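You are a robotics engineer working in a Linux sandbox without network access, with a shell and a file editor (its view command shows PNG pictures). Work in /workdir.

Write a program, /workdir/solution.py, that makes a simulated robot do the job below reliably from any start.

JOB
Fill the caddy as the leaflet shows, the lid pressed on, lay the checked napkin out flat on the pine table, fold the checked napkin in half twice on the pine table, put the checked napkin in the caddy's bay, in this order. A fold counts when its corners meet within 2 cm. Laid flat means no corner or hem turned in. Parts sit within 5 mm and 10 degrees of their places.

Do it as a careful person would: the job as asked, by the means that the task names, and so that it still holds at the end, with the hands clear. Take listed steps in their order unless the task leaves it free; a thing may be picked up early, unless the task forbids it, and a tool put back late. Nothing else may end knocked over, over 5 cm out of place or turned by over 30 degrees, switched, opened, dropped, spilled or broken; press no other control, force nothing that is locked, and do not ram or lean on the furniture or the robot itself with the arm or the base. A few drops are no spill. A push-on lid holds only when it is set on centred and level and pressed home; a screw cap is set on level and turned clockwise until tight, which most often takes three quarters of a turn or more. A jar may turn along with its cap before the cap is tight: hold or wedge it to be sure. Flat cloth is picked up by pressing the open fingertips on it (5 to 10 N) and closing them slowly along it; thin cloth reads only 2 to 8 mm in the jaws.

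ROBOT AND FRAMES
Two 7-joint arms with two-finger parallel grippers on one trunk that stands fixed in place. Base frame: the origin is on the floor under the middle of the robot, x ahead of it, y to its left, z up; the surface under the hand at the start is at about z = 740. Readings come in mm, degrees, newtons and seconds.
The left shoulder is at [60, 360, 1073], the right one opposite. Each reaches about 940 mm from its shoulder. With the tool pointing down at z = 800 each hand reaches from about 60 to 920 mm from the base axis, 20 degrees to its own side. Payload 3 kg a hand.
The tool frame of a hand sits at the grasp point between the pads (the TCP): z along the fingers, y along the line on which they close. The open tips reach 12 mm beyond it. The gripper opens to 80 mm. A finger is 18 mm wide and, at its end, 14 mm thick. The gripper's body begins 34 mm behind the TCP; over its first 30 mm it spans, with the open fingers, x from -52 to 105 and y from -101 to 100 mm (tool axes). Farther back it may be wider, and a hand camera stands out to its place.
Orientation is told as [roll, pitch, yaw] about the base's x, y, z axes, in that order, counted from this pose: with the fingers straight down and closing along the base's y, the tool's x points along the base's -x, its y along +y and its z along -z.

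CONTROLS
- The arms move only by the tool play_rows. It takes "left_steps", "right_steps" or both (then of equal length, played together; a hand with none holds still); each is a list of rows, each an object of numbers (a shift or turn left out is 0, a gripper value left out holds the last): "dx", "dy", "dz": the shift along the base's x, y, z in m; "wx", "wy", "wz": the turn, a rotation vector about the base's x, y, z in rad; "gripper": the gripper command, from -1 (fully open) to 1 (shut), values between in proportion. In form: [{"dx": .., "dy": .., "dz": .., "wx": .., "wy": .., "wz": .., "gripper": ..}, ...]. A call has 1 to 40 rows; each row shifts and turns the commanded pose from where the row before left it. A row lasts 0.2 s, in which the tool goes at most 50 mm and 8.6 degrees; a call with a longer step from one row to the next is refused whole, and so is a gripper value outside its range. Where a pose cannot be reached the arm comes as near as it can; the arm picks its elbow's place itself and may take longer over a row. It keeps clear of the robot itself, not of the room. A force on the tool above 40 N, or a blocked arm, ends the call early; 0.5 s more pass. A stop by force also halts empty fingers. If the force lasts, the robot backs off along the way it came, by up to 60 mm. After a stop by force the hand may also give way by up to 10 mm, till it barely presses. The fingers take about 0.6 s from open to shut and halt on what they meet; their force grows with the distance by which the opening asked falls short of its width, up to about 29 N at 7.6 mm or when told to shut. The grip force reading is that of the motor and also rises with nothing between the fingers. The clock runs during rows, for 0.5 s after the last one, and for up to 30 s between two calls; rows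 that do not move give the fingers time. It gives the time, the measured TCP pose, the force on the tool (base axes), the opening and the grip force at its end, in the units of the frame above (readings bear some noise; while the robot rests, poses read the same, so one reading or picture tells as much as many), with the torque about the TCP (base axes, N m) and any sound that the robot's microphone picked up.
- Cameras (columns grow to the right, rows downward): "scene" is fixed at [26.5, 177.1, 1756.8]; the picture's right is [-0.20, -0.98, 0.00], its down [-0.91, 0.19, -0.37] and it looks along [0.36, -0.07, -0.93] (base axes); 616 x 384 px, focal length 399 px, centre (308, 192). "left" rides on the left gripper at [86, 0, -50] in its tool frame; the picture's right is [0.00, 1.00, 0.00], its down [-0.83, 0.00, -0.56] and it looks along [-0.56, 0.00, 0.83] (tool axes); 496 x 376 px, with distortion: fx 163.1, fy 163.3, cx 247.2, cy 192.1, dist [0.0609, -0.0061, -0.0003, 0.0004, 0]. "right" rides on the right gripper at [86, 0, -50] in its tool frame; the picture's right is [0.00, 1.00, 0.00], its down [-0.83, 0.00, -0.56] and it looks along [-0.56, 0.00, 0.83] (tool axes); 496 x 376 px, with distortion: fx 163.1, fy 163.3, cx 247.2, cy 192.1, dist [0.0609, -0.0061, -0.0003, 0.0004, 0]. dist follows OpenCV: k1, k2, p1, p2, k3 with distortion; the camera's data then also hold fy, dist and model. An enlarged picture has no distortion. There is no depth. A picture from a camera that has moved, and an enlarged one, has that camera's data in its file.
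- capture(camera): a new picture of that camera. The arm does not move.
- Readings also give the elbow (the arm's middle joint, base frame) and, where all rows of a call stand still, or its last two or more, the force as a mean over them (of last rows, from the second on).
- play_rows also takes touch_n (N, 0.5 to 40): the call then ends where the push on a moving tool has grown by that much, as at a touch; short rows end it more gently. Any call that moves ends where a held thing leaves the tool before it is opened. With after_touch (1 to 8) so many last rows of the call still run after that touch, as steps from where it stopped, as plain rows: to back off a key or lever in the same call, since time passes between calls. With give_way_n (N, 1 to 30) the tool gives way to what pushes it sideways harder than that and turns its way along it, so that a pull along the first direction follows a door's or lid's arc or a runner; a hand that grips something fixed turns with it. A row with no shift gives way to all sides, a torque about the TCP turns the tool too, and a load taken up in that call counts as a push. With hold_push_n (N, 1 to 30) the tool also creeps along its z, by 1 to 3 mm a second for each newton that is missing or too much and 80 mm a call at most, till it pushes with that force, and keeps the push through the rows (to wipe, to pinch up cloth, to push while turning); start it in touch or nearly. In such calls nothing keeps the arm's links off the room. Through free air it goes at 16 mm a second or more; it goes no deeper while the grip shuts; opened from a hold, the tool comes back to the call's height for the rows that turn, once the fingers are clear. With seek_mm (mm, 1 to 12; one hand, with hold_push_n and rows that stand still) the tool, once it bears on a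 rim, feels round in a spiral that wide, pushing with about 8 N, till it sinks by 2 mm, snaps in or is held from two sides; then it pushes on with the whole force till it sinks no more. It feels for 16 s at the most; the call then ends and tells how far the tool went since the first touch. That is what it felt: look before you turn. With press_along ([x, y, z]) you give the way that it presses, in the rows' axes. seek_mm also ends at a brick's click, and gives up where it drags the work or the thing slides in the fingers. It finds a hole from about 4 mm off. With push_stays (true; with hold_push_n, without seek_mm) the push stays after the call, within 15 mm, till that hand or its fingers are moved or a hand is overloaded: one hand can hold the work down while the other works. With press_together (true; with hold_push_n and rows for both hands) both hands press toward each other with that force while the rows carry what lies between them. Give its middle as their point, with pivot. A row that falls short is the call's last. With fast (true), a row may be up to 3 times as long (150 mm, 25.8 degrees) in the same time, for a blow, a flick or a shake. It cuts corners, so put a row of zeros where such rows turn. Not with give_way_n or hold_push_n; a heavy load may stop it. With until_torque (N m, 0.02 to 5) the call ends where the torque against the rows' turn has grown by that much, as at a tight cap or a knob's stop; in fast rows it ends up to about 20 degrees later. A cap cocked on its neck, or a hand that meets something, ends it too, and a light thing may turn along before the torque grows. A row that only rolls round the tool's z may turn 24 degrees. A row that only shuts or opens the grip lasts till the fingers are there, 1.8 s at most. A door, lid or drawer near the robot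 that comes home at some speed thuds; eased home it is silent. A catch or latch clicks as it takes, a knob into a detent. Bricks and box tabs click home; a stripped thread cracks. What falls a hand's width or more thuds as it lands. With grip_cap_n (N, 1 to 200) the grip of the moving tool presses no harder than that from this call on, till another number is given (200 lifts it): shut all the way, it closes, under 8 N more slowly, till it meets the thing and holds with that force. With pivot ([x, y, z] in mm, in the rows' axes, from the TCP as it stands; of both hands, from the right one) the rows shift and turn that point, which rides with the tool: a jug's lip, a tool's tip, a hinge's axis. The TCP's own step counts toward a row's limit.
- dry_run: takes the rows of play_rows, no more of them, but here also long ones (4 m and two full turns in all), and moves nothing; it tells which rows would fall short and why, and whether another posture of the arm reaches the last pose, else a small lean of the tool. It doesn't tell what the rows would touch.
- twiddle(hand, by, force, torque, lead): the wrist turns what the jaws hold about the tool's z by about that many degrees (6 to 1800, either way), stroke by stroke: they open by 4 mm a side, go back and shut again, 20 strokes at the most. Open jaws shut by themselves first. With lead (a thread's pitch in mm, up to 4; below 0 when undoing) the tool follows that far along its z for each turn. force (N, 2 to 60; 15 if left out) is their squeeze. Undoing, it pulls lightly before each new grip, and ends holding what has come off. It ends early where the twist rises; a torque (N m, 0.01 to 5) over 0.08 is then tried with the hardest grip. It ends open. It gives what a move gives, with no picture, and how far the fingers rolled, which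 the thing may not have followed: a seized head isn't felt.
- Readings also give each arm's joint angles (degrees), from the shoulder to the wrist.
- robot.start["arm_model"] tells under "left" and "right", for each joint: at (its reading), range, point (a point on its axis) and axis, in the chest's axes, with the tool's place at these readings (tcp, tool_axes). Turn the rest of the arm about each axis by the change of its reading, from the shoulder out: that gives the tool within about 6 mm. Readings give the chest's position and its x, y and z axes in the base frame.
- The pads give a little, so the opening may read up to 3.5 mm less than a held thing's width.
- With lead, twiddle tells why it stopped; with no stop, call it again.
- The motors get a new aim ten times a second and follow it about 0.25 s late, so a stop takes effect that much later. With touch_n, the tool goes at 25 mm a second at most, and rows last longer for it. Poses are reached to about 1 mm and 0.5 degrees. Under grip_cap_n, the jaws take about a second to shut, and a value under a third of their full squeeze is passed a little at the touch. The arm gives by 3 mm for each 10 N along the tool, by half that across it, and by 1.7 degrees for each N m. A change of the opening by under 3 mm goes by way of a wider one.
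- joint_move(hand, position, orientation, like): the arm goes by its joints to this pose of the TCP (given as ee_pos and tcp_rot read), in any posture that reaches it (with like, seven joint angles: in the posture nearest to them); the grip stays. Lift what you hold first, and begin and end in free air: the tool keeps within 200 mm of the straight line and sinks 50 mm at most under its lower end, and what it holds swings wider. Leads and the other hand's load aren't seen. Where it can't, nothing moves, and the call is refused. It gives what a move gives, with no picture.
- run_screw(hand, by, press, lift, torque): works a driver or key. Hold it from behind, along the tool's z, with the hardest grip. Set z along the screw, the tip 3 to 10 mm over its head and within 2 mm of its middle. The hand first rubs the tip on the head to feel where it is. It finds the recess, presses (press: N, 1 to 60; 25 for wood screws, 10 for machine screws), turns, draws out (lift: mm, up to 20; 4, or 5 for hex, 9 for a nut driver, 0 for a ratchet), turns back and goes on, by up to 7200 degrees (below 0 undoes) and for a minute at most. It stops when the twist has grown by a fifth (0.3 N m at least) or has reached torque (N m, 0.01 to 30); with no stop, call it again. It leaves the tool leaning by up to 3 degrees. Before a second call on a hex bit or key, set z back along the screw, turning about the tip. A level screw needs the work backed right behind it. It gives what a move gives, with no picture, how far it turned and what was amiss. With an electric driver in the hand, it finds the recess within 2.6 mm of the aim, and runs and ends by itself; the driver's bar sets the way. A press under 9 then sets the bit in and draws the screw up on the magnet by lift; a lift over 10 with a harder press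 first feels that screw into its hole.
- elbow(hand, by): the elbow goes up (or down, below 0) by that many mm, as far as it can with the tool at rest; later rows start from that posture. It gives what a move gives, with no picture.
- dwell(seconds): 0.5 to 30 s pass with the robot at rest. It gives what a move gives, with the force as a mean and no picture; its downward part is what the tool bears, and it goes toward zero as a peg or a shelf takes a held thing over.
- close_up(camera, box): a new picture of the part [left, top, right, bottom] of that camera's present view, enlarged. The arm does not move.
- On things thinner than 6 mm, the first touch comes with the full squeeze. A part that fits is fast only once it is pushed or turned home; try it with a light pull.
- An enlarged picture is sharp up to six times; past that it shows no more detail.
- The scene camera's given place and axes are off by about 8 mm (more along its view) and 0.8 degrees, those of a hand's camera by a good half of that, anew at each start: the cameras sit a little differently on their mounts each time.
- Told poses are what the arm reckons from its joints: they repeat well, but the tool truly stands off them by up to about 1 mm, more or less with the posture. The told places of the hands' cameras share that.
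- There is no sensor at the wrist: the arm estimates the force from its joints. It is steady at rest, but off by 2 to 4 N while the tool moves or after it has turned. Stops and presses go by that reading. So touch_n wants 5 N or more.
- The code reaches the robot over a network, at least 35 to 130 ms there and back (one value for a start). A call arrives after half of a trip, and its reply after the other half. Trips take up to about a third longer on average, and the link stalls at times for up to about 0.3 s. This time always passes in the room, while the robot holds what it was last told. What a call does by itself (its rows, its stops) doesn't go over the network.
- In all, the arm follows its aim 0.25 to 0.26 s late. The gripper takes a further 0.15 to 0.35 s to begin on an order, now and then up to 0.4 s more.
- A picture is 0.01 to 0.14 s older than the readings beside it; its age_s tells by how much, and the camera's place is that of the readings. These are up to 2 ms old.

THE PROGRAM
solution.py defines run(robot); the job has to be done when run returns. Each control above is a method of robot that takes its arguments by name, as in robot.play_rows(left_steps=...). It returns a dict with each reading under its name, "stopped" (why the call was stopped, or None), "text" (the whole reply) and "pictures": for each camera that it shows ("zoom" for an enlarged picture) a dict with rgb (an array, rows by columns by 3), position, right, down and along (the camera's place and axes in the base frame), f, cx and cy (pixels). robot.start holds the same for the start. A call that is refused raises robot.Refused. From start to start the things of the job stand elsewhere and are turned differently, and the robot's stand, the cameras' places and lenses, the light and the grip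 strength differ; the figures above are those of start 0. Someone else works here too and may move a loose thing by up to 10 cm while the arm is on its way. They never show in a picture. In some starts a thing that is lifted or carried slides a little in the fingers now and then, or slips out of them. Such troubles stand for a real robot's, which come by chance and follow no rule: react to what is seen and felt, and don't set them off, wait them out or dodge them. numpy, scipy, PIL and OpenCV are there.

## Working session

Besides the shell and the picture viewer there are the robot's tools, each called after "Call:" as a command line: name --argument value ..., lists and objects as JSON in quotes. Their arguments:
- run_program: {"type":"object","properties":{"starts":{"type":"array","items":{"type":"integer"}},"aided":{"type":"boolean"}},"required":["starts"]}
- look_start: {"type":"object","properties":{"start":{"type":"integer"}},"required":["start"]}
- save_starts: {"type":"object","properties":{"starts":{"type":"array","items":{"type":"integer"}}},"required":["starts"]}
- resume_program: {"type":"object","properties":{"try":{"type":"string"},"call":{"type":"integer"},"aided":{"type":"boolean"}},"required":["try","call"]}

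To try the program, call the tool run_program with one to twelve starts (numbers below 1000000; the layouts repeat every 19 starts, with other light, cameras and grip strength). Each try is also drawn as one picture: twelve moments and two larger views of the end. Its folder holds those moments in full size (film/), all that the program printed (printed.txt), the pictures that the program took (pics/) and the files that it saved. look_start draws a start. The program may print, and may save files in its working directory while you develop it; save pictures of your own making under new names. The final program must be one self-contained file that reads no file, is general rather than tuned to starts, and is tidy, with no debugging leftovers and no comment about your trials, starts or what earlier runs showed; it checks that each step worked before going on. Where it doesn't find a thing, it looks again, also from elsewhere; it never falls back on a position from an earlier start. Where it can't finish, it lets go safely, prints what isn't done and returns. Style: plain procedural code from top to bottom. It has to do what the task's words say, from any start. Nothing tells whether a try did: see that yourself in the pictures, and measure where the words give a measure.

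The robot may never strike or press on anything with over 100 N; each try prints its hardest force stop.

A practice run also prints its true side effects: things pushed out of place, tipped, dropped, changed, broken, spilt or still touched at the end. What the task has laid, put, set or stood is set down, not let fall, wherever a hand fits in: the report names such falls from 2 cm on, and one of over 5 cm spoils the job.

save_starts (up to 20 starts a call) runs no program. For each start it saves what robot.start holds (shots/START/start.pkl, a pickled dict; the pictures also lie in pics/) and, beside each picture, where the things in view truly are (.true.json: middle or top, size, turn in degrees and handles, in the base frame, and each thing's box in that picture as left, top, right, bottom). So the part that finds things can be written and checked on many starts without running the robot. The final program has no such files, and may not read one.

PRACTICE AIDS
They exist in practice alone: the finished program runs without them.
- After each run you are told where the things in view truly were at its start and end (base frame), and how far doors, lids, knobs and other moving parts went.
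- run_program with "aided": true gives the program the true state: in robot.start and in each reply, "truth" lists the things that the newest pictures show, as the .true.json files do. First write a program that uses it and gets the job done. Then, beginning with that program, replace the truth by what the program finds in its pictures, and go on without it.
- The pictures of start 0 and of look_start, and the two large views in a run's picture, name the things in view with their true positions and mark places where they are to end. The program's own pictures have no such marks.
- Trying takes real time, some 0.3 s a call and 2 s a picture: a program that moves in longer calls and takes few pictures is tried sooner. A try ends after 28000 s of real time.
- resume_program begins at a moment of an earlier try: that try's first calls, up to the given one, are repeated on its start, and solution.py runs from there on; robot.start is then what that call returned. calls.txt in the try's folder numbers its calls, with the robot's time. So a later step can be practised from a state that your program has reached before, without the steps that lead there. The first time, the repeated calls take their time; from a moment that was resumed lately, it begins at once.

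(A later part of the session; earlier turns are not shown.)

View /workdir/v/a.png

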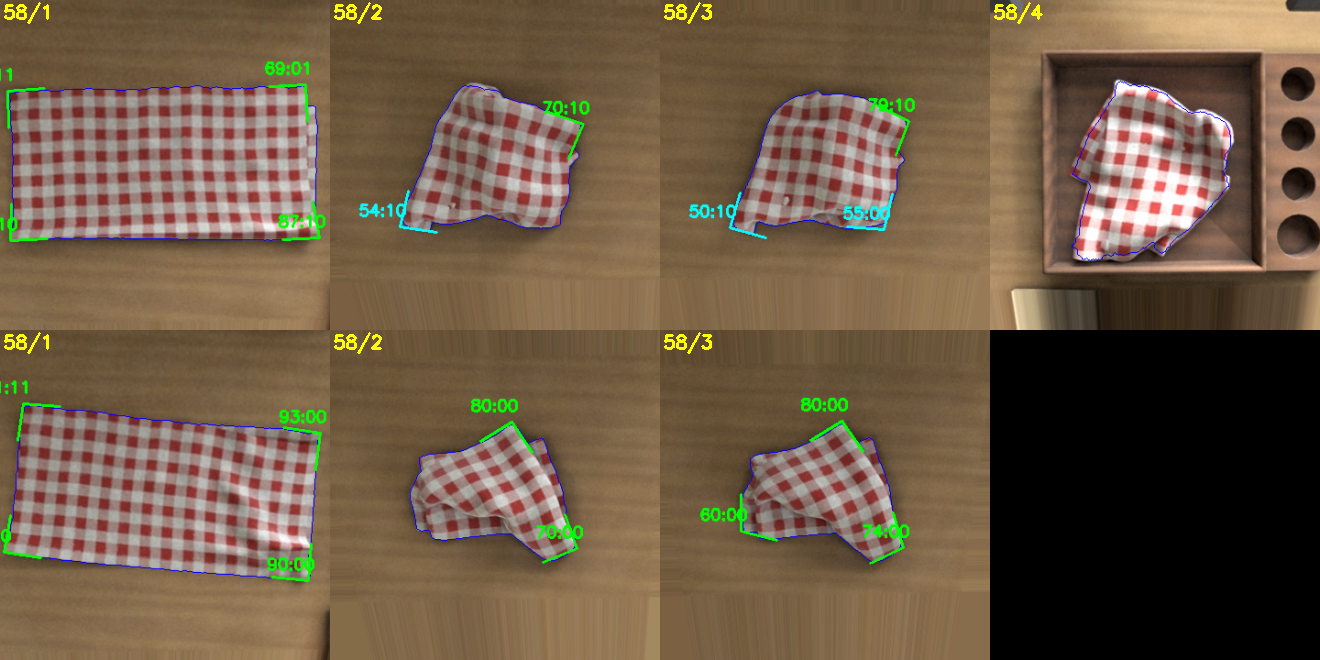

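```bash
cd /workdir && ls && wc -l f/*.py && cat mk.sh && cat f/80_napkin.py
```

```text
b.sh
cl.sh
cnt
dev.py
ed.py
f
ids.py
kin.py
lg.sh
looks.py
m.py
mk.sh
mm.py
pics
pp.py
rs.py
runs
sh.sh
sheet.py
shots
solution.py
src
start0
t1.py
t10.py
t11.py
t12.py
t13.py
t14.py
t15.py
t16.py
t17.py
t18.py
t19.py
t2.py
t20.py
t21.py
t22.py
t3.py
t4.py
t5.py
t6.py
t7.py
t8.py
t9.py
util.py
v
x1.py
x2.py
x3.py
x4.py
x5.py
x6.py
   20 f/05_debug.py
   54 f/10_base.py
  150 f/20_motion.py
  115 f/30_cam.py
   97 f/40_caddy_vis.py
  169 f/50_parts_vis.py
  374 f/60_fill.py
  143 f/70_cloth_vis.py
  427 f/80_napkin.py
    6 f/85_begin.py
   24 f/90_main.py
 1579 total
#!/bin/bash
# mk.sh [main file] : dev build;  mk.sh final : without the #D lines
cd /workdir
if [ "$1" = final ]; then cat f/[1-9]*.py | grep -v '#D$' > solution.py
else cat f/10_base.py f/05_debug.py f/[2-8]*.py ${1:-f/90_main.py} > solution.py; fi
python3 -c "import solution" && wc -l solution.py; date
# ---------------------------------------------------------------- handling cloth

PRESS_HEIGHT = TABLE + 10
LAYER = 3.0


def look_at_napkin(layers=1):
    """The map of the whole napkin, from above the place where it should be or else from places round it."""
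    make_room_for('left')
    middle, partial = state['napkin'], None
    searches = [middle + way for way in ((0, 250), (150, 0), (0, -250))]
    for _ in range(5):
        travel('left', *viewpoint('left', at_height(middle + [30, 0], TABLE), 0, 375, 10), 80)
        cloth = napkin_map(wide_view('left'), middle, 300)
        if cloth and cloth['free'].all():
            radius = np.linalg.norm(cloth['outline'] - cloth['middle'], axis=1).max()
            view = close_view('left', at_height(cloth['middle'], TABLE), 0.9 * radius + 20)
            closer = napkin_map(view, cloth['middle'], int(radius) + 60, LAYER * (layers - 1))
            keep('look', views=[view], middle=cloth['middle']); cloth_log('look')  #D
            state['napkin'] = cloth['middle']
            return closer if closer and closer['free'].all() else cloth
        log('not whole', cloth and cloth['middle'])  #D
        partial = cloth or partial
        if cloth is None and not searches:
            break
        middle = cloth['middle'] if cloth else searches.pop(0)
    if partial is None:
        raise GiveUp('the napkin was not found')
    state['napkin'] = partial['middle']
    return partial


def corner_closely(hand, corner):
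    """The corner as the hand's camera sees it now in an enlarged picture; as before if it sees no cloth."""
    view = close_view(hand, at_height(corner['tip'] + 15 * toward(corner['inward']), TABLE), 55)
    cloth = napkin_map(view, corner['tip'], 90)
    if cloth is None:
        return corner
    fits = [fit_corner(cloth, corner['tip'], corner['inward'])]
    fits += [fit for fit in outline_corners(cloth) if np.linalg.norm(fit['tip'] - corner['tip']) < 20]
    return max(fits, key=lambda fit: fit['score'])


def lies_still(hand, cloth, point, radius, slack):
    """Whether the hand's camera sees the napkin's outline round this point where it was."""
    now = napkin_map(wide_view(hand), point, radius + 40)
    edge = [] if now is None else now['outline'][now['free'] & (np.linalg.norm(now['outline'] - point, axis=1) < radius)]
    log('   still', hand, len(edge), len(edge) and np.percentile(off_outline(cloth, edge), [50, 70, 88]))  #D
    return len(edge) > 30 and np.percentile(off_outline(cloth, edge), 70 if radius < 100 else 88) < slack


def hover(grips, gap=80):
    """Bring the hands over their points; grips maps hands to (point, orientation)."""
    return all(travel(hand, at_height(point, TABLE + 80), turned, gap, clear=TABLE + 130) for hand, (point, turned) in grips.items())


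def press_on(grips, gap, force=7):
    """Set the fingertips down on the cloth with about this force."""
    def push(hand):
        return state['reading'][hand + '_contact_force'][2]

    if not go([{hand: (at_height(point, TABLE + 45), turned, gap) for hand, (point, turned) in grips.items()},
               {hand: (at_height(point, TABLE + 24),) for hand, (point, _) in grips.items()}] + [dict.fromkeys(grips, ())] * 3, step=20):
        return False
    unloaded = {hand: push(hand) for hand in grips}
    for _ in range(2):
        if go([{hand: (at_height(point, PRESS_HEIGHT),) for hand, (point, _) in grips.items()}] + [dict.fromkeys(grips, ())] * 3, step=3):
            break
    for _ in range(3):
        missing = {hand: force + unloaded[hand] - push(hand) for hand in grips}
        log('   press', *missing.values())  #D
        if max(missing.values()) < 1.5:
            break
        call('play_rows', **{hand + '_steps': [row(-np.clip(0.35 * missing[hand], 0, 1.5) * UP)] + [row()] * 3 for hand in grips})
    return all(position(hand)[2] < PRESS_HEIGHT + 14 for hand in grips)


def pinch(grips, gap, force=7, creep=None):
    """Press the open fingertips on the cloth, shut them slowly and lift a little; tells whether all hold cloth.

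    A hand that is given a direction to creep in goes that way as it shuts, so that its leading finger stays put."""
    if not press_on(grips, gap, force):
        return False
    for width in np.linspace(gap, 0, int(gap // 7) + 1)[1:]:
        shifts = {hand: at_height((creep or {}).get(hand, np.zeros(2)) * (gap - width) / 2, 0) for hand in grips}
        for _ in range(3):
            if state['reading']['stopped']:
                shifts = {hand: shifts[hand] - np.clip(position(hand)[2] - PRESS_HEIGHT - 1, 0, 3) * UP for hand in grips}
            if not call('play_rows', **{hand + '_steps': [row(shifts[hand]), row(gap=width)] for hand in grips})['stopped']:
                break
            shifts = dict.fromkeys(grips, np.zeros(3))
        gap = width
    go([{hand: (at_height(position(hand), PRESS_HEIGHT + 20),) for hand in grips}], step=10)
    log('pinch', *[opening(hand) for hand in grips])  #D
    return holds_cloth(grips)


def holds_cloth(hands):
    return all(0.9 < opening(hand) < 16 for hand in hands)


def withdraw(hands):
    for _ in range(3):
        if go([{hand: (position(hand) + 20 * UP,) for hand in hands},
               {hand: (at_height(position(hand), max(position(hand)[2] + 20, TABLE + 110)),) for hand in hands}], step=20):
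            break


def release(hands):
    set_gap(hands, 24)
    withdraw(hands)


def drag(start, end):
    """Press the shut fingertips of the left hand on the cloth and draw it along."""
    nearest = min(np.linalg.norm(point - SHOULDER['left']) for point in np.linspace(start, end, 5))
    turned = tool(bearing('left', start), np.clip((320 - nearest) / 4, 0, 20))
    tips = 12 * turned[:2, 2]
    if hover({'left': (start - tips, turned)}, 0) and press_on({'left': (start - tips, turned)}, 0):
        for _ in range(4):
            if move('left', at_height(end - tips, PRESS_HEIGHT), step=12) or position('left')[2] > PRESS_HEIGHT + 8:
                break
    withdraw(['left'])


def smooth(tip, inward, start, layers=1):
    """Stroke the shut fingertips of the left hand outward over a corner, just above the cloth, and press its tip down."""
    height, way = PRESS_HEIGHT + 3 + LAYER * layers, toward(inward)
    if hover({'left': (tip + start * way, tool(wrap(inward + 60, 180) - 60))}, 0):
        go([{'left': (at_height(tip + start * way, height + 1),)}, {'left': (at_height(tip + 8 * way, height),)}], step=12)
        move('left', at_height(position('left'), PRESS_HEIGHT + 1), step=3)
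    withdraw(['left'])


def take_corners(cloth, pair):
    """Pinch a corner across its tip with each hand, each after a last look; tells whether both are held."""
    grips = {}
    for hand, corner in pair.items():
        if not hover({hand: (corner['tip'], tool(corner['inward']))}) or not lies_still(hand, cloth, corner['tip'], 55, 24):
            return False
        seen = corner_closely(hand, corner) if corner['score'] > 0.6 else corner
        seen = seen if seen['score'] > 0.6 else corner
        grips[hand] = (seen['tip'] + 14 * toward(seen['inward']), tool(seen['inward']))
    return pinch(grips, 42)


def take_edges(cloth, edges, bite, radius):
    """Pinch the cloth's edge with the outer finger on the table; edges maps hands to (point, inward direction, yaw).

    A hand at the end of its reach leans outward, about the line on which its fingers close."""
    gap, grips = bite + 12, {}
    for hand, (point, inward, yaw) in edges.items():
        lean = np.clip((np.linalg.norm(point - SHOULDER[hand]) - 775) / 2.5, 0, 15)
        turned = turn(at_height(toward(heading(inward) + 90), 0), -2) @ tool(yaw, -lean)
        grips[hand] = (point + (bite - gap / 2) * inward - 12 * turned[:2, 2], turned)
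    return (hover(grips) and all(lies_still(hand, cloth, edges[hand][0], radius, 14) for hand in edges)
            and pinch(grips, gap, creep={hand: edges[hand][1] for hand in edges}))


# ---------------------------------------------------------------- laying the napkin out

def work_corner():
    """Where the napkin's near right corner is to lie: on the table, in reach and clear of the caddy."""
    y = max(state['caddy'][1] + 215, state['first caddy'][1] + 215, *(seat(name)[1] + 140 for name in PARTS))
    inner_reach = np.sqrt(max(0, 303 ** 2 - (y + NAPKIN - 10 - SHOULDER['left'][1]) ** 2))
    return np.array([max(state['near'] + 10, SHOULDER['left'][0] + inner_reach), y])


def near_left_end(cloth):
    return cloth['outline'][np.argmax(cloth['outline'] @ toward(135))]


def stand_in(cloth, tip, inward):
    """A point of the outline that is to be taken like a corner."""
    close = cloth['outline'][np.linalg.norm(cloth['outline'] - tip, axis=1) < 45]
    inside = unit(close.mean(0) - tip + 0.05 * (cloth['middle'] - tip))
    return {'tip': tip + 18 * inside - 14 * toward(inward), 'edge': tip, 'inward': inward, 'score': 0.0, 'dyed': (2, 2)}


def hem_end(cloth, corner, sense, corners):
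    """The other end of the hem that leaves this corner, counterclockwise if sense is 1.

    Also gives how sure that end is, and how straight the hem."""
    points = np.roll(cloth['outline'], -np.argmin(off_points(cloth['outline'], corner['tip'])), 0)
    points = np.concatenate([points[:1], points[1:][::sense][7::8]])
    walked = np.cumsum(np.linalg.norm(np.diff(points, axis=0, prepend=points[:1]), axis=1))
    chords, ends = off_points(points, corner['tip']), []
    for other in corners:
        at, way = np.argmin(off_points(points, other['tip'])), heading(other['tip'] - corner['tip'])
        first, second = (corner, other)[::sense]
        slants = wrap(corner['inward'] - way - 25 * sense), wrap(other['inward'] - way - 155 * sense)
        if abs(walked[at] - NAPKIN) < 45 and tuple(second['dyed']) == (first['dyed'][1], 1 - first['dyed'][0]) and np.abs(slants).max() < 60:
            ends.append((other, other['score'] - abs(walked[at] - NAPKIN) / 200, chords[at] / walked[at]))
    at = np.argmax((chords - 0.7 * np.maximum(0, walked - NAPKIN + 20)) * (np.abs(walked - NAPKIN + 40) < 55))
    straight = chords[at] / max(walked[at], 1)
    passed = any(off_points(points[4:max(4, at - 4)], other['tip']).min(initial=99) < 12 for other in corners if other['score'] > 0.7)
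    ends.append((stand_in(cloth, points[at], heading(corner['tip'] - points[at]) - 30 * sense),
                 0.3 * straight * (1 + straight ** 8) * (1 - 0.8 * passed), straight))
    return max(ends, key=lambda end: end[1])


def hem_pairs(cloth, corners):
    """Ways to take a hem by its ends: (merit, whether the napkin is turned over by it, the ends by hand)."""
    pairs = []
    for corner in corners + [stand_in(cloth, near_left_end(cloth), -50)]:
        for sense in (1, -1):
            other, sure, straight = hem_end(cloth, corner, sense, corners)
            first, second = (corner, other)[::sense]
            way = heading(second['tip'] - first['tip'])
            far = -15 < way < 135
            if straight > 0.9 if far else -150 < way < -30:
                pair = dict(zip(HANDS, (second, first) if far else (first, second)))
                beyond = sum(max(0, np.linalg.norm(pair[hand]['tip'] - SHOULDER[hand]) - 820) for hand in HANDS)
                pairs.append((max(corner['score'], 0.45) ** 2 * sure * (1 + 0.5 * far) / (1 + beyond / 60), far, pair))
    return sorted(pairs, key=lambda pair: -pair[0])


def bring_in_reach(pair, far):
    """Drag one of the corners to where both hands can take them side by side; tells whether that was needed."""
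    work, tips = work_corner(), {hand: pair[hand]['tip'] + 12 * toward(pair[hand]['inward']) for hand in HANDS}
    bodies = {hand: at_height(tips[hand], PRESS_HEIGHT + 4) + np.concatenate(hand_points(42)) @ tool(pair[hand]['inward']).T for hand in HANDS}
    crowded = np.linalg.norm(bodies['left'][:, None] - bodies['right'], axis=-1).min() < 45 or (tips['left'] - tips['right'])[1] < 130
    for hand, other in (('right', 'left'), ('left', 'right')):
        if (crowded and hand == 'left' and not far or not 297 < np.linalg.norm(tips[hand] - SHOULDER[hand]) < (815 if far else 788)
                or tips[hand][0] < state['near'] - 30 or clearance(bodies[hand]) < 2):
            spots = floor_grid((state['near'], work[1] - 20), work + (340, 480), 10.0).reshape(-1, 2)
            costs = off_points(spots, tips[hand]) + 9 * np.maximum(0, np.abs(off_points(spots, SHOULDER[hand]) - 545) - 220)
            if hand == 'left':
                costs += 5 * np.maximum(0, 280 - off_points(spots, tips[other])) + 5 * np.maximum(0, 220 - (spots - tips[other])[:, 1])
            inside = 12 * toward(pair[hand]['inward'])
            log('drag', hand, tips[hand], spots[np.argmin(costs)])  #D
            drag(tips[hand] + inside, spots[np.argmin(costs)] + inside)
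            return True
    return False


def take_far_hem(cloth, pair):
    ends = {hand: pair[hand].get('edge', pair[hand]['tip']) for hand in HANDS}
    along = unit(ends['left'] - ends['right'])
    inward = toward(heading(along) + 90)
    return take_edges(cloth, {hand: (ends[hand] - 14 * SIDE[hand] * along, inward, heading(along) - 90 - 90 * SIDE[hand])
                              for hand in HANDS}, 22, 50)


def spread(far):
    """Lift the napkin by the held ends of a hem, draw that straight, and lay the napkin down from far to near."""
    work = work_corner()

    def both(x, z, half, tilt=0):
        return {hand: (np.array([work[0] + x, work[1] + NAPKIN / 2 + SIDE[hand] * half, z]),
                       turn((0, 1, 0), -tilt) @ tool(-SIDE[hand] * (90 if far else 45))) for hand in HANDS}

    half = min(135, np.linalg.norm(position('left') - position('right')) / 2)
    go([{hand: (position(hand) + 60 * UP,) for hand in HANDS}, both(230, 1095, half, 25)], step=30)
    if holds_cloth(HANDS):
        call('play_rows', **{hand + '_steps': [row([0, 3 * SIDE[hand], 0])] * int((160 - half) / 3) for hand in HANDS}, touch_n=6)
        half = (position('left')[1] - position('right')[1]) / 2 - 1.5
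    log('half', half, holds_cloth(HANDS))  #D
    landing = [both(335, 1075, half, 30), both(200, 905, half, 25), both(80, 790, half),
               both(26, TABLE + 24, half, -15) if far else both(10, TABLE + 16, half)]
    if not go(landing, step=25):
        go(landing[-1:], step=25)
    set_gap(HANDS, 20 if far else 24)
    if far:
        go([both(-15, TABLE + 23, half, -15)], step=12)
    withdraw(HANDS)
    state['napkin'] = work + NAPKIN / 2


def hang_out(point):
    """Pinch the top layer here, lift it till the napkin hangs free, and trail it out over the table."""
    work, grips = work_corner(), {'left': (point, tool(bearing('left', point)))}
    if hover(grips) and pinch(grips, 42):
        go([{'left': (at_height(point, TABLE + 200),)}, {'left': (at_height(work + (230, 110), TABLE + 440), tool(-40))},
            {'left': (at_height(work + (260, 50), TABLE + 400),)}, {'left': (at_height(work + (130, 260), TABLE + 110),)},
            {'left': (at_height(work + (40, 390), TABLE + 18),)}], step=30)
        state['napkin'] = work + (150, 220)
    release(grips)


def has_shape(cloth, sides, slack):
    """Whether the outline is a rectangle with these sides, the near one and the left one."""
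    square = four_sides(cloth)
    log('QUAD', square.round(), side_lengths(square).round(), off_outline(cloth, square).round(), unevenness(cloth, square), cloth['share'])  #D
    return (np.abs(side_lengths(square) - np.tile(sides, 2)).max() < slack and unevenness(cloth, square) < 0.7 * slack
            and abs(np.linalg.norm(square[0] - square[2]) - np.linalg.norm(square[1] - square[3])) < 2 * slack)


def true_corners(cloth):
    corners = [corner_closely('left', corner) for corner in outline_corners(cloth)[:5] if corner['score'] > 0.3]
    log('corners', *['%d,%d>%d:%d/%d%d' % (*c['tip'], c['inward'], 100 * c['score'], *c['dyed']) for c in corners])  #D
    return [corner for corner in corners if corner['score'] > 0.55]


def lay_flat():
    """Spread the napkin and smooth its corners until it is seen to lie flat at the work place; gives its map."""
    spreads, smoothed, chance = 0, False, np.random.default_rng(1)
    for _ in range(16):
        cloth = look_at_napkin()
        square, corners = four_sides(cloth), true_corners(cloth)
        if cloth['share'] > 0.9 and np.linalg.norm(square[:2] - work_corner() - [[0, 0], [0, NAPKIN]], axis=1).max() < 45:
            scores = [max((corner['score'] for corner in corners if np.linalg.norm(corner['tip'] - tip) < 12), default=0) for tip in square]
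            log('scores', np.array(scores))  #D
            if has_shape(cloth, (NAPKIN, NAPKIN), 14) and min(scores) > (0.55 if smoothed else 0.84):
                return cloth
            if not smoothed and np.abs(side_lengths(square) - NAPKIN).max() < 16:
                for tip, score, missing in zip(square, scores, off_outline(cloth, square)):
                    if score <= 0.84:
                        smooth(tip, heading(cloth['middle'] - tip), 40 + 2 * missing)
                smoothed = True
                continue
        pairs = hem_pairs(cloth, corners)
        log('pairs', *['%d%s:%d,%d-%d,%d' % (100 * m, 'nf'[int(f)], *p['left']['tip'], *p['right']['tip']) for m, f, p in pairs[:4]])  #D
        if spreads > 1:
            refind_caddy('left')
        if not pairs or spreads > 2 and cloth['share'] < 0.8:
            hang_out(0.8 * near_left_end(cloth) + 0.2 * cloth['middle'])
            spreads = 0
            continue
        _, far, pair = max(pairs, key=lambda pair: pair[0] * chance.uniform(1, max(1, spreads)))
        if bring_in_reach(pair, far):
            continue
        if take_far_hem(cloth, pair) if far else take_corners(cloth, pair):
            spread(far)
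            spreads, smoothed = spreads + 1, False
        else:
            release(HANDS)
    raise GiveUp('the napkin does not lie flat')


# ---------------------------------------------------------------- folding and stowing

SHAPES = ((NAPKIN, NAPKIN), (NAPKIN, NAPKIN / 2), (NAPKIN / 2, NAPKIN / 2))


def fold(cloth, folds):
    """Pinch the napkin on its middle line, lift it till its halves hang side by side, and lay them down together.

    The first fold leaves its back toward the robot, the second toward the bay. Gives how many folds the napkin
    should have after that, or None if its layers have been pulled apart."""
    if folds == 0:
        offsets, gap, ends = {'left': 135, 'right': -135}, 48, np.append(work_corner() + (230, NAPKIN / 2), 0)
    else:
        offsets, gap, ends = {'left': 0}, 80, np.array([from_frame(BAY, state['caddy'])[0], work_corner()[1] + 205, 90])
    square, top = np.roll(four_sides(cloth), -folds, 0), 200 - gap / 2
    grips = {}
    for hand, offset in offsets.items():
        start, end = ((a + b) / 2 + offset * unit(b - a) for a, b in (square[[0, 1]], square[[3, 2]]))
        grips[hand] = (woven_middle(cloth, start, end), tool(heading(end - start) - 90 * SIDE[hand]))
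        log('middle', grips[hand][0] - (start + end) / 2)  #D

    def leg(along, height, tilt):
        return {hand: (at_height(from_frame((along, offset), ends), TABLE + height),
                       turn(at_height(toward(ends[2] - 90), 0), tilt) @ tool(ends[2] - 90 * SIDE[hand])) for hand, offset in offsets.items()}

    if not (hover(grips) and all(lies_still(hand, cloth, cloth['middle'], 260, 14) for hand in grips)):
        return folds
    if not pinch(grips, gap, 11) or folds and opening('left') < 2.7:
        release(grips)
        return None
    landing = leg(V['h'] + 10 - top, V['h'], 20)
    laid = go([{hand: (at_height(point, TABLE + top),) for hand, (point, _) in grips.items()}, leg(50, top, 15), landing], step=20)
    log('laid', laid, *[opening(hand) for hand in grips])  #D
    if not laid:
        go([landing], step=20)
    set_gap(grips, 30)
    go([leg(-185, 24 + 6 * folds, 10)], step=15)
    withdraw(grips)
    state['napkin'] = from_frame((-80, 0), ends)
    return folds + 1 if laid else None


def fold_twice(cloth):
    """Fold the flat napkin twice, looking at it after each fold; gives its map, or None if a fold is not true."""
    folds = 0
    for _ in range(5):
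        folds = fold(cloth, folds)
        if folds is None:
            break
        cloth = look_at_napkin(2 ** folds)
        if not has_shape(cloth, SHAPES[folds], 17):
            break
        if folds == 2:
            return cloth
    return None


def stow(cloth):
    """Take the folded napkin by its back and draw it over the wall into the bay; tells whether it was taken."""
    square = four_sides(cloth)
    start = (square[0] + square[3]) / 2
    along = unit((square[1] + square[2]) / 2 - start)
    bay, way = from_frame(BAY, state['caddy']), toward(90 + wrap(state['caddy'][2], 90))
    level = tool(heading(way) - 90)
    leaning = turn(at_height(toward(heading(way) - 90), 0), -12) @ level
    taken = take_edges(cloth, {'left': (start, along, heading(along) - 90)}, 32, 120)
    if taken:
        go([{'left': (at_height(start - 10 * along, TABLE + 50),)}, {'left': (at_height(bay + 150 * way, TABLE + 62), level)},
            {'left': (at_height(bay + 60 * way, TABLE + 62), leaning)}, {'left': (at_height(bay - 25 * way, TABLE + 45),)},
            {'left': (at_height(bay - 56 * way, TABLE + 29),)}], step=15)
    release(['left'])
    return taken


def lies_in_bay():
    """Whether the napkin is seen folded and within the bay's walls."""
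    bay = at_height(from_frame(BAY, state['caddy']), WELL_FLOOR)
    travel('left', *viewpoint('left', bay, 0, 300, 5), 80)
    view = close_view('left', bay, 140)
    cloth = napkin_map(view, bay, 170, 6 + 3 * LAYER, in_bay=True)
    keep('bay', views=[view], middle=bay); cloth_log('bay')  #D
    if cloth: log('in bay', np.abs(to_frame(cloth['outline'], state['caddy']) - BAY).max(), to_frame(cloth['middle'], state['caddy']) - BAY)  #D
    return cloth is not None and np.abs(to_frame(cloth['outline'], state['caddy']) - BAY).max() < 107 and has_shape(cloth, SHAPES[2], 22)


def put_in_bay(cloth):
    """Lay the folded napkin in the bay; tells whether it is seen to lie there."""
    for _ in range(4):
        refind_caddy('left')
        if stow(cloth) and lies_in_bay():
            return True
        cloth = look_at_napkin(4)
        if not has_shape(cloth, SHAPES[2], 20):
            break
    return False
```

```bash
cd /workdir && cat f/10_base.py f/20_motion.py f/30_cam.py
```

```text
"""Fill the supper caddy, then spread the checked napkin, fold it twice and lay it in the caddy's bay."""
import cv2
import numpy as np
from scipy.optimize import least_squares
from scipy.spatial.transform import Rotation

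# Lengths are in mm and angles in degrees, in the base frame.
TABLE = 740.0
UP = np.array([0.0, 0.0, 1.0])
FINGERS_DOWN = np.diag([-1.0, 1.0, -1.0])
CAMERA_ON_TOOL = np.array([86.0, 0.0, -50.0])
SHOULDER = {'left': np.array([60.0, 360.0]), 'right': np.array([60.0, -360.0])}
HANDS = ('left', 'right')
SIDE = {'left': 1, 'right': -1}

# What the program has learnt so far: the last reading, the cameras' mounts, the caddy's place and so on.
state = {}


# ---------------------------------------------------------------- geometry

def unit(v):
    return np.asarray(v, float) / np.linalg.norm(v)


def heading(v):
    return float(np.degrees(np.arctan2(v[1], v[0])))


def toward(angle):
    return np.array([np.cos(np.radians(angle)), np.sin(np.radians(angle))])


def wrap(angle, period=360.0):
    return (angle + period / 2) % period - period / 2


def off_points(points, point):
    return np.linalg.norm(points - point, axis=-1)


def at_height(points, z):
    points = np.asarray(points, float)[..., :2]
    return np.concatenate([points, np.broadcast_to(z, points.shape[:-1])[..., None]], -1)


def turn(axis, angle):
    return Rotation.from_rotvec(unit(axis) * np.radians(angle)).as_matrix()


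def tool(yaw=0.0, pitch=0.0, roll=0.0):
    return Rotation.from_euler('xyz', [roll, pitch, yaw], degrees=True).as_matrix() @ FINGERS_DOWN


# ---------------------------------------------------------------- moving

class GiveUp(Exception):
    """A step of the job cannot be finished."""


def call(control, **arguments):
    reply = getattr(state['robot'], control)(**arguments)
    if 'left_ee_pos' in reply:
        state['reading'] = reply
    note(control, reply)  #D
    return reply


def try_call(control, **arguments):
    """Like call, but gives None if the robot refuses."""
    try:
        return call(control, **arguments)
    except state['robot'].Refused:
        log('   refused', control, __import__('sys').exc_info()[1])  #D
        return None


def position(hand):
    return np.array(state['reading'][hand + '_ee_pos'], float)


def orientation(hand):
    return tool(*state['reading'][hand + '_tcp_rot'][::-1])


def opening(hand):
    return state['reading'][hand + '_finger_gap']


def bearing(hand, point):
    """The direction from the hand's shoulder to a point: the yaw at which its wrist is at ease there."""
    return heading(np.asarray(point)[:2] - SHOULDER[hand])


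def row(shift=(0, 0, 0), spin=(0, 0, 0), gap=None):
    values = dict(zip(('dx', 'dy', 'dz', 'wx', 'wy', 'wz'), map(float, [*np.divide(shift, 1000), *spin])))
    return values if gap is None else dict(values, gripper=float(np.clip(1 - gap / 40, -1, 1)))


def rows_through(legs, step, spin):
    """Rows for each hand. A leg maps hands to (place, orientation, gap); what is left out or None stays."""
    hands = sorted({hand for leg in legs for hand in leg})
    poses = {hand: (position(hand), orientation(hand)) for hand in hands}
    rows = {hand: [] for hand in hands}
    for leg in legs:
        changes = {}
        for hand in hands:
            place, turned, gap = (*leg.get(hand, ()), None, None, None)[:3]
            place = poses[hand][0] if place is None else np.asarray(place, float)
            turned = poses[hand][1] if turned is None else turned
            changes[hand] = (place - poses[hand][0], Rotation.from_matrix(turned @ poses[hand][1].T).as_rotvec(), gap)
            poses[hand] = (place, turned)
        count = max(max(np.linalg.norm(shift) / step, np.degrees(np.linalg.norm(twist)) / spin)
                    for shift, twist, _ in changes.values())
        count = max(1, int(np.ceil(count)))
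        for hand, (shift, twist, gap) in changes.items():
            rows[hand] += [row(shift / count, twist / count, gap)] * count
    return rows, poses


def go(legs, step=45.0, spin=8.4, **options):
    """Move through the legs; tells whether the hands arrived."""
    rows, poses = rows_through(legs, step, spin)
    for first in range(0, max(map(len, rows.values())), 40):
        if call('play_rows', **{hand + '_steps': rows[hand][first:first + 40] for hand in rows}, **options)['stopped']:
            return False
    return all(np.linalg.norm(position(hand) - place) < 8 and np.trace(turned @ orientation(hand).T) > 2.99
               for hand, (place, turned) in poses.items())


def move(hand, place=None, turned=None, gap=None, **options):
    return go([{hand: (place, turned, gap)}], **options)


def in_reach(legs):
    """Whether a dry run gets through these legs."""
    rows, _ = rows_through(legs, 400.0, 60.0)
    reply = try_call('dry_run', **{hand + '_steps': steps for hand, steps in rows.items()})
    return reply is not None and not any('fall short' in key for key in reply)


def wrist_roll(hand, point, turned):
    """How far the wrist is rolled from the middle of its range."""
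    return wrap(heading(turned[:, 1]) - 90 - bearing(hand, point) + 45 * SIDE[hand])


def reach_strain(hand, place, turned):
    """How far the wrist would be from where the arm holds it with ease; 0 well within reach."""
    wrist = place - 210 * turned[:, 2]
    stretch = np.linalg.norm(wrist - at_height(SHOULDER[hand], 1073.0))
    other = np.linalg.norm(wrist[:2] - SHOULDER[hand] * [1, -1])
    return max(0, 330 - stretch, stretch - 770, 250 - other) + 3 * max(0, abs(wrist_roll(hand, wrist, turned)) - 135)


def way_to(hand, place, turned, gap=None, clear=TABLE + 110):
    """Legs to a pose: up to a clear height, across with the wrist turning the way that it can, and down."""
    here, now = position(hand), orientation(hand)
    legs = [{hand: (at_height(here, clear),)}] if here[2] < clear - 5 else []
    start, end = at_height(here, max(here[2], clear)), at_height(place, max(place[2], clear))
    yaws = [wrist_roll(hand, point, axes) + bearing(hand, point) - 45 * SIDE[hand] for point, axes in ((here, now), (place, turned))]
    if abs(yaws[1] - yaws[0]) > 120:
        legs.append({hand: ((start + end) / 2, tool(np.mean(yaws)))})
    legs.append({hand: (end, turned, gap)})
    return legs + ([{hand: (place,)}] if end[2] > place[2] else [])


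def set_gap(hands, gap):
    call('play_rows', **{hand + '_steps': [row(gap=gap), row()] for hand in hands})


def raise_elbow(hand):
    """Bring the elbow back up if it has drifted to one side."""
    wrist = position(hand) - 210 * orientation(hand)[:, 2]
    if abs((state['reading'][hand + '_elbow'][:2] - SHOULDER[hand]) @ toward(bearing(hand, wrist) + 90)) > 90:
        log('   elbow', hand, np.array(state['reading'][hand + '_joint angles']).round(), state['reading'][hand + '_elbow'])  #D
        try_call('elbow', hand=hand, by=400)
        log('   elbow', hand, np.array(state['reading'][hand + '_joint angles']).round(), state['reading'][hand + '_elbow'])  #D


def travel(hand, place, turned, gap=None, clear=TABLE + 110):
    """Bring the hand to a pose in free air, by its joints where the straight way fails; tells whether it is there."""
    if not go(way_to(hand, place, turned, gap, clear)):
        move(hand, at_height(position(hand), max(position(hand)[2], clear + 100)))
        facing = bearing(hand, place)
        easy = [-SIDE[hand] * facing, 10, 0, 115, 0, 55, SIDE[hand] * wrist_roll(hand, place, turned) - 45]
        log('   joint move', hand, place)  #D
        if not (try_call('joint_move', hand=hand, position=list(at_height(place, max(place[2], clear + 100))), like=easy,
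                        orientation=list(Rotation.from_matrix(turned @ FINGERS_DOWN).as_euler('xyz', degrees=True)))
                and move(hand, place, turned, gap)):
            return False
    raise_elbow(hand)
    return True


def park(hand):
    place = np.array([400.0, 540.0 * SIDE[hand], 1050.0])
    if np.linalg.norm(position(hand) - place) > 20:
        travel(hand, place, tool(10 * SIDE[hand]), 80, clear=TABLE + 160)


def make_room_for(hand):
    park('left' if hand == 'right' else 'right')


# ---------------------------------------------------------------- pictures

def as_view(picture, hand):
    """A picture as logarithms of its colours, with the camera's told place."""
    colour = np.log(cv2.GaussianBlur(picture['rgb'].astype(np.float32), (0, 0), 0.7) + 8)
    return {'hand': hand, 'colour': colour, 'focus': picture['f'], 'centre': np.array([picture['cx'], picture['cy']]),
            'told': (np.array(picture['position'], float),
                     np.array([picture['right'], picture['down'], picture['along']], float)),
            'rgb': picture['rgb'],  #D
            }


def camera_pose(view, mount=None):
    """The camera's place and axes, corrected by how it sits on its mount (a shift and a turn)."""
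    mount = state['mount'][view['hand']] if mount is None else mount
    place, axes = view['told']
    return place + mount[:3] @ axes, Rotation.from_rotvec(mount[3:], degrees=True).as_matrix() @ axes


def project(view, points):
    place, axes = camera_pose(view)
    local = (np.asarray(points, float) - place) @ axes.T
    return view['centre'] + view['focus'] * local[..., :2] / np.maximum(local[..., 2:], 1.0)


def rays(view, pixels, mount=None):
    place, axes = camera_pose(view, mount)
    return place, at_height((pixels - view['centre']) / view['focus'], 1.0) @ axes


def on_plane(view, pixels, z, mount=None):
    place, way = rays(view, pixels, mount)
    return place + way * ((z - place[2]) / way[..., 2])[..., None]


def sample(view, pixels, image=None):
    """The picture's values at these pixels, and which of the pixels lie inside it."""
    image = view['colour'] if image is None else image
    grid = (pixels - 0.5).astype(np.float32).reshape(pixels.shape[0], -1, 2)
    values = cv2.remap(image, grid, None, cv2.INTER_LINEAR, borderMode=cv2.BORDER_REPLICATE)
    inside = (pixels > 1).all(-1) & (pixels[..., 0] < image.shape[1] - 1) & (pixels[..., 1] < image.shape[0] - 1)
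    return values.reshape(pixels.shape[:-1] + image.shape[2:]), inside


def floor_grid(low, high, cell):
    """Points of a map whose rows run along x and whose columns run along y."""
    return np.stack(np.meshgrid(np.arange(low[0], high[0], cell), np.arange(low[1], high[1], cell), indexing='ij'), -1)


def tints(colour):
    """How much redder than green, and how much greener than blue."""
    return colour[..., 0] - colour[..., 1], colour[..., 1] - colour[..., 2]


def ramp(value, low, high):
    """0 at low, 1 at high, and in proportion between them."""
    return np.clip((value - low) / (high - low), 0, 1)


def likeness(colour, hand):
    """How grey, red, yellow and butter-pale a colour is, each from 0 to 1, judged against the table's wood."""
    glare = ramp(colour[..., :2].min(-1), 5.49, 5.54) * ramp(colour[..., 1] - state['wood'][hand][1], 0.08, 0.16)
    colour = colour - state['wood'][hand]
    red, yellow = tints(colour)
    like = {'grey': ramp(yellow, -0.12, -0.2) * ramp(red, 0.1, 0.0), 'red': ramp(red, 0.25, 0.5),
            'yellow': ramp(yellow - 1.3 * red, 0.1, 0.2) * ramp(yellow, -0.3, -0.2)}
    washed_out = ramp(red, -0.05, -0.12) * ramp(colour[..., 1], -0.15, 0.05)
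    return like | {'pale': np.maximum(like['yellow'], washed_out) * ramp(yellow, 0.5, 0.3), 'glare': glare}


def find_edges(view, points, normals, reach, weights=(1.0, 0.0, 0.0)):
    """Pixels of the clearest colour step within reach of each point, along its normal, and the steps' heights."""
    offsets = np.arange(-reach - 1.5, reach + 1.6, 0.25)
    pixels = project(view, points[:, None] + normals[:, None] * offsets[:, None])
    colour, inside = sample(view, pixels)
    channels = np.stack([np.exp(colour).mean(-1) / np.exp(colour).mean((1, 2))[:, None], *tints(colour)], -1)
    step = np.linalg.norm((channels[:, 8:] - channels[:, :-8]) * weights, axis=-1)
    best = np.argmax(step * (1 - 0.5 * (offsets[4:-4] / (reach + 1)) ** 2), 1)
    index = np.arange(len(points))
    sound = inside.all(1) & (best > 0) & (best < step.shape[1] - 1)
    return pixels[index, best + 4], step[index, best] * sound


def wide_view(hand):
    """All that the hand's camera sees clear of the fingers."""
    return as_view(call('close_up', camera=hand, box=[80, 0, 416, 240])['pictures']['zoom'], hand)


def close_view(hand, point, radius):
    """An enlarged picture of a ball round the point."""
    focus, centre = state['lens'][hand]
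    turned = orientation(hand)
    right, down, along = (turned @ np.array([[0, 1, 0], [-0.83, 0, -0.56], [-0.56, 0, 0.83]]).T).T
    way = point - position(hand) - turned @ CAMERA_ON_TOOL
    depth = max(way @ along, 30.0)
    size = np.array([248.0, 188.0])
    half = size * np.clip(1.15 * focus * radius * np.linalg.norm(way) / depth ** 2 / 188, 0.17, 0.72)
    middle = np.clip(centre + focus * np.array([way @ right, way @ down]) / depth,
                     half, 2 * size - half)
    box = [int(value) for value in (*(middle - half), *(middle + half))]
    return as_view(call('close_up', camera=hand, box=box)['pictures']['zoom'], hand)


def viewpoint(hand, point, yaw, distance, slant):
    """A pose, in reach if there is one, from which the camera sees the point slanting so far from straight down."""
    poses = []
    for swing in (0, 15, -15, 30, -30):
        eye = point + distance * (np.cos(np.radians(slant)) * UP - np.sin(np.radians(slant)) * at_height(toward(yaw + swing), 0))
        for pitch in np.array([0, 10, -10, 20]) + 25 - slant:
            turned = tool(yaw + swing, pitch)
            place = eye - turned @ CAMERA_ON_TOOL
            poses.append((reach_strain(hand, place, turned) + 0.01 * len(poses), place, turned))
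    return min(poses, key=lambda pose: pose[0])[1:]
```

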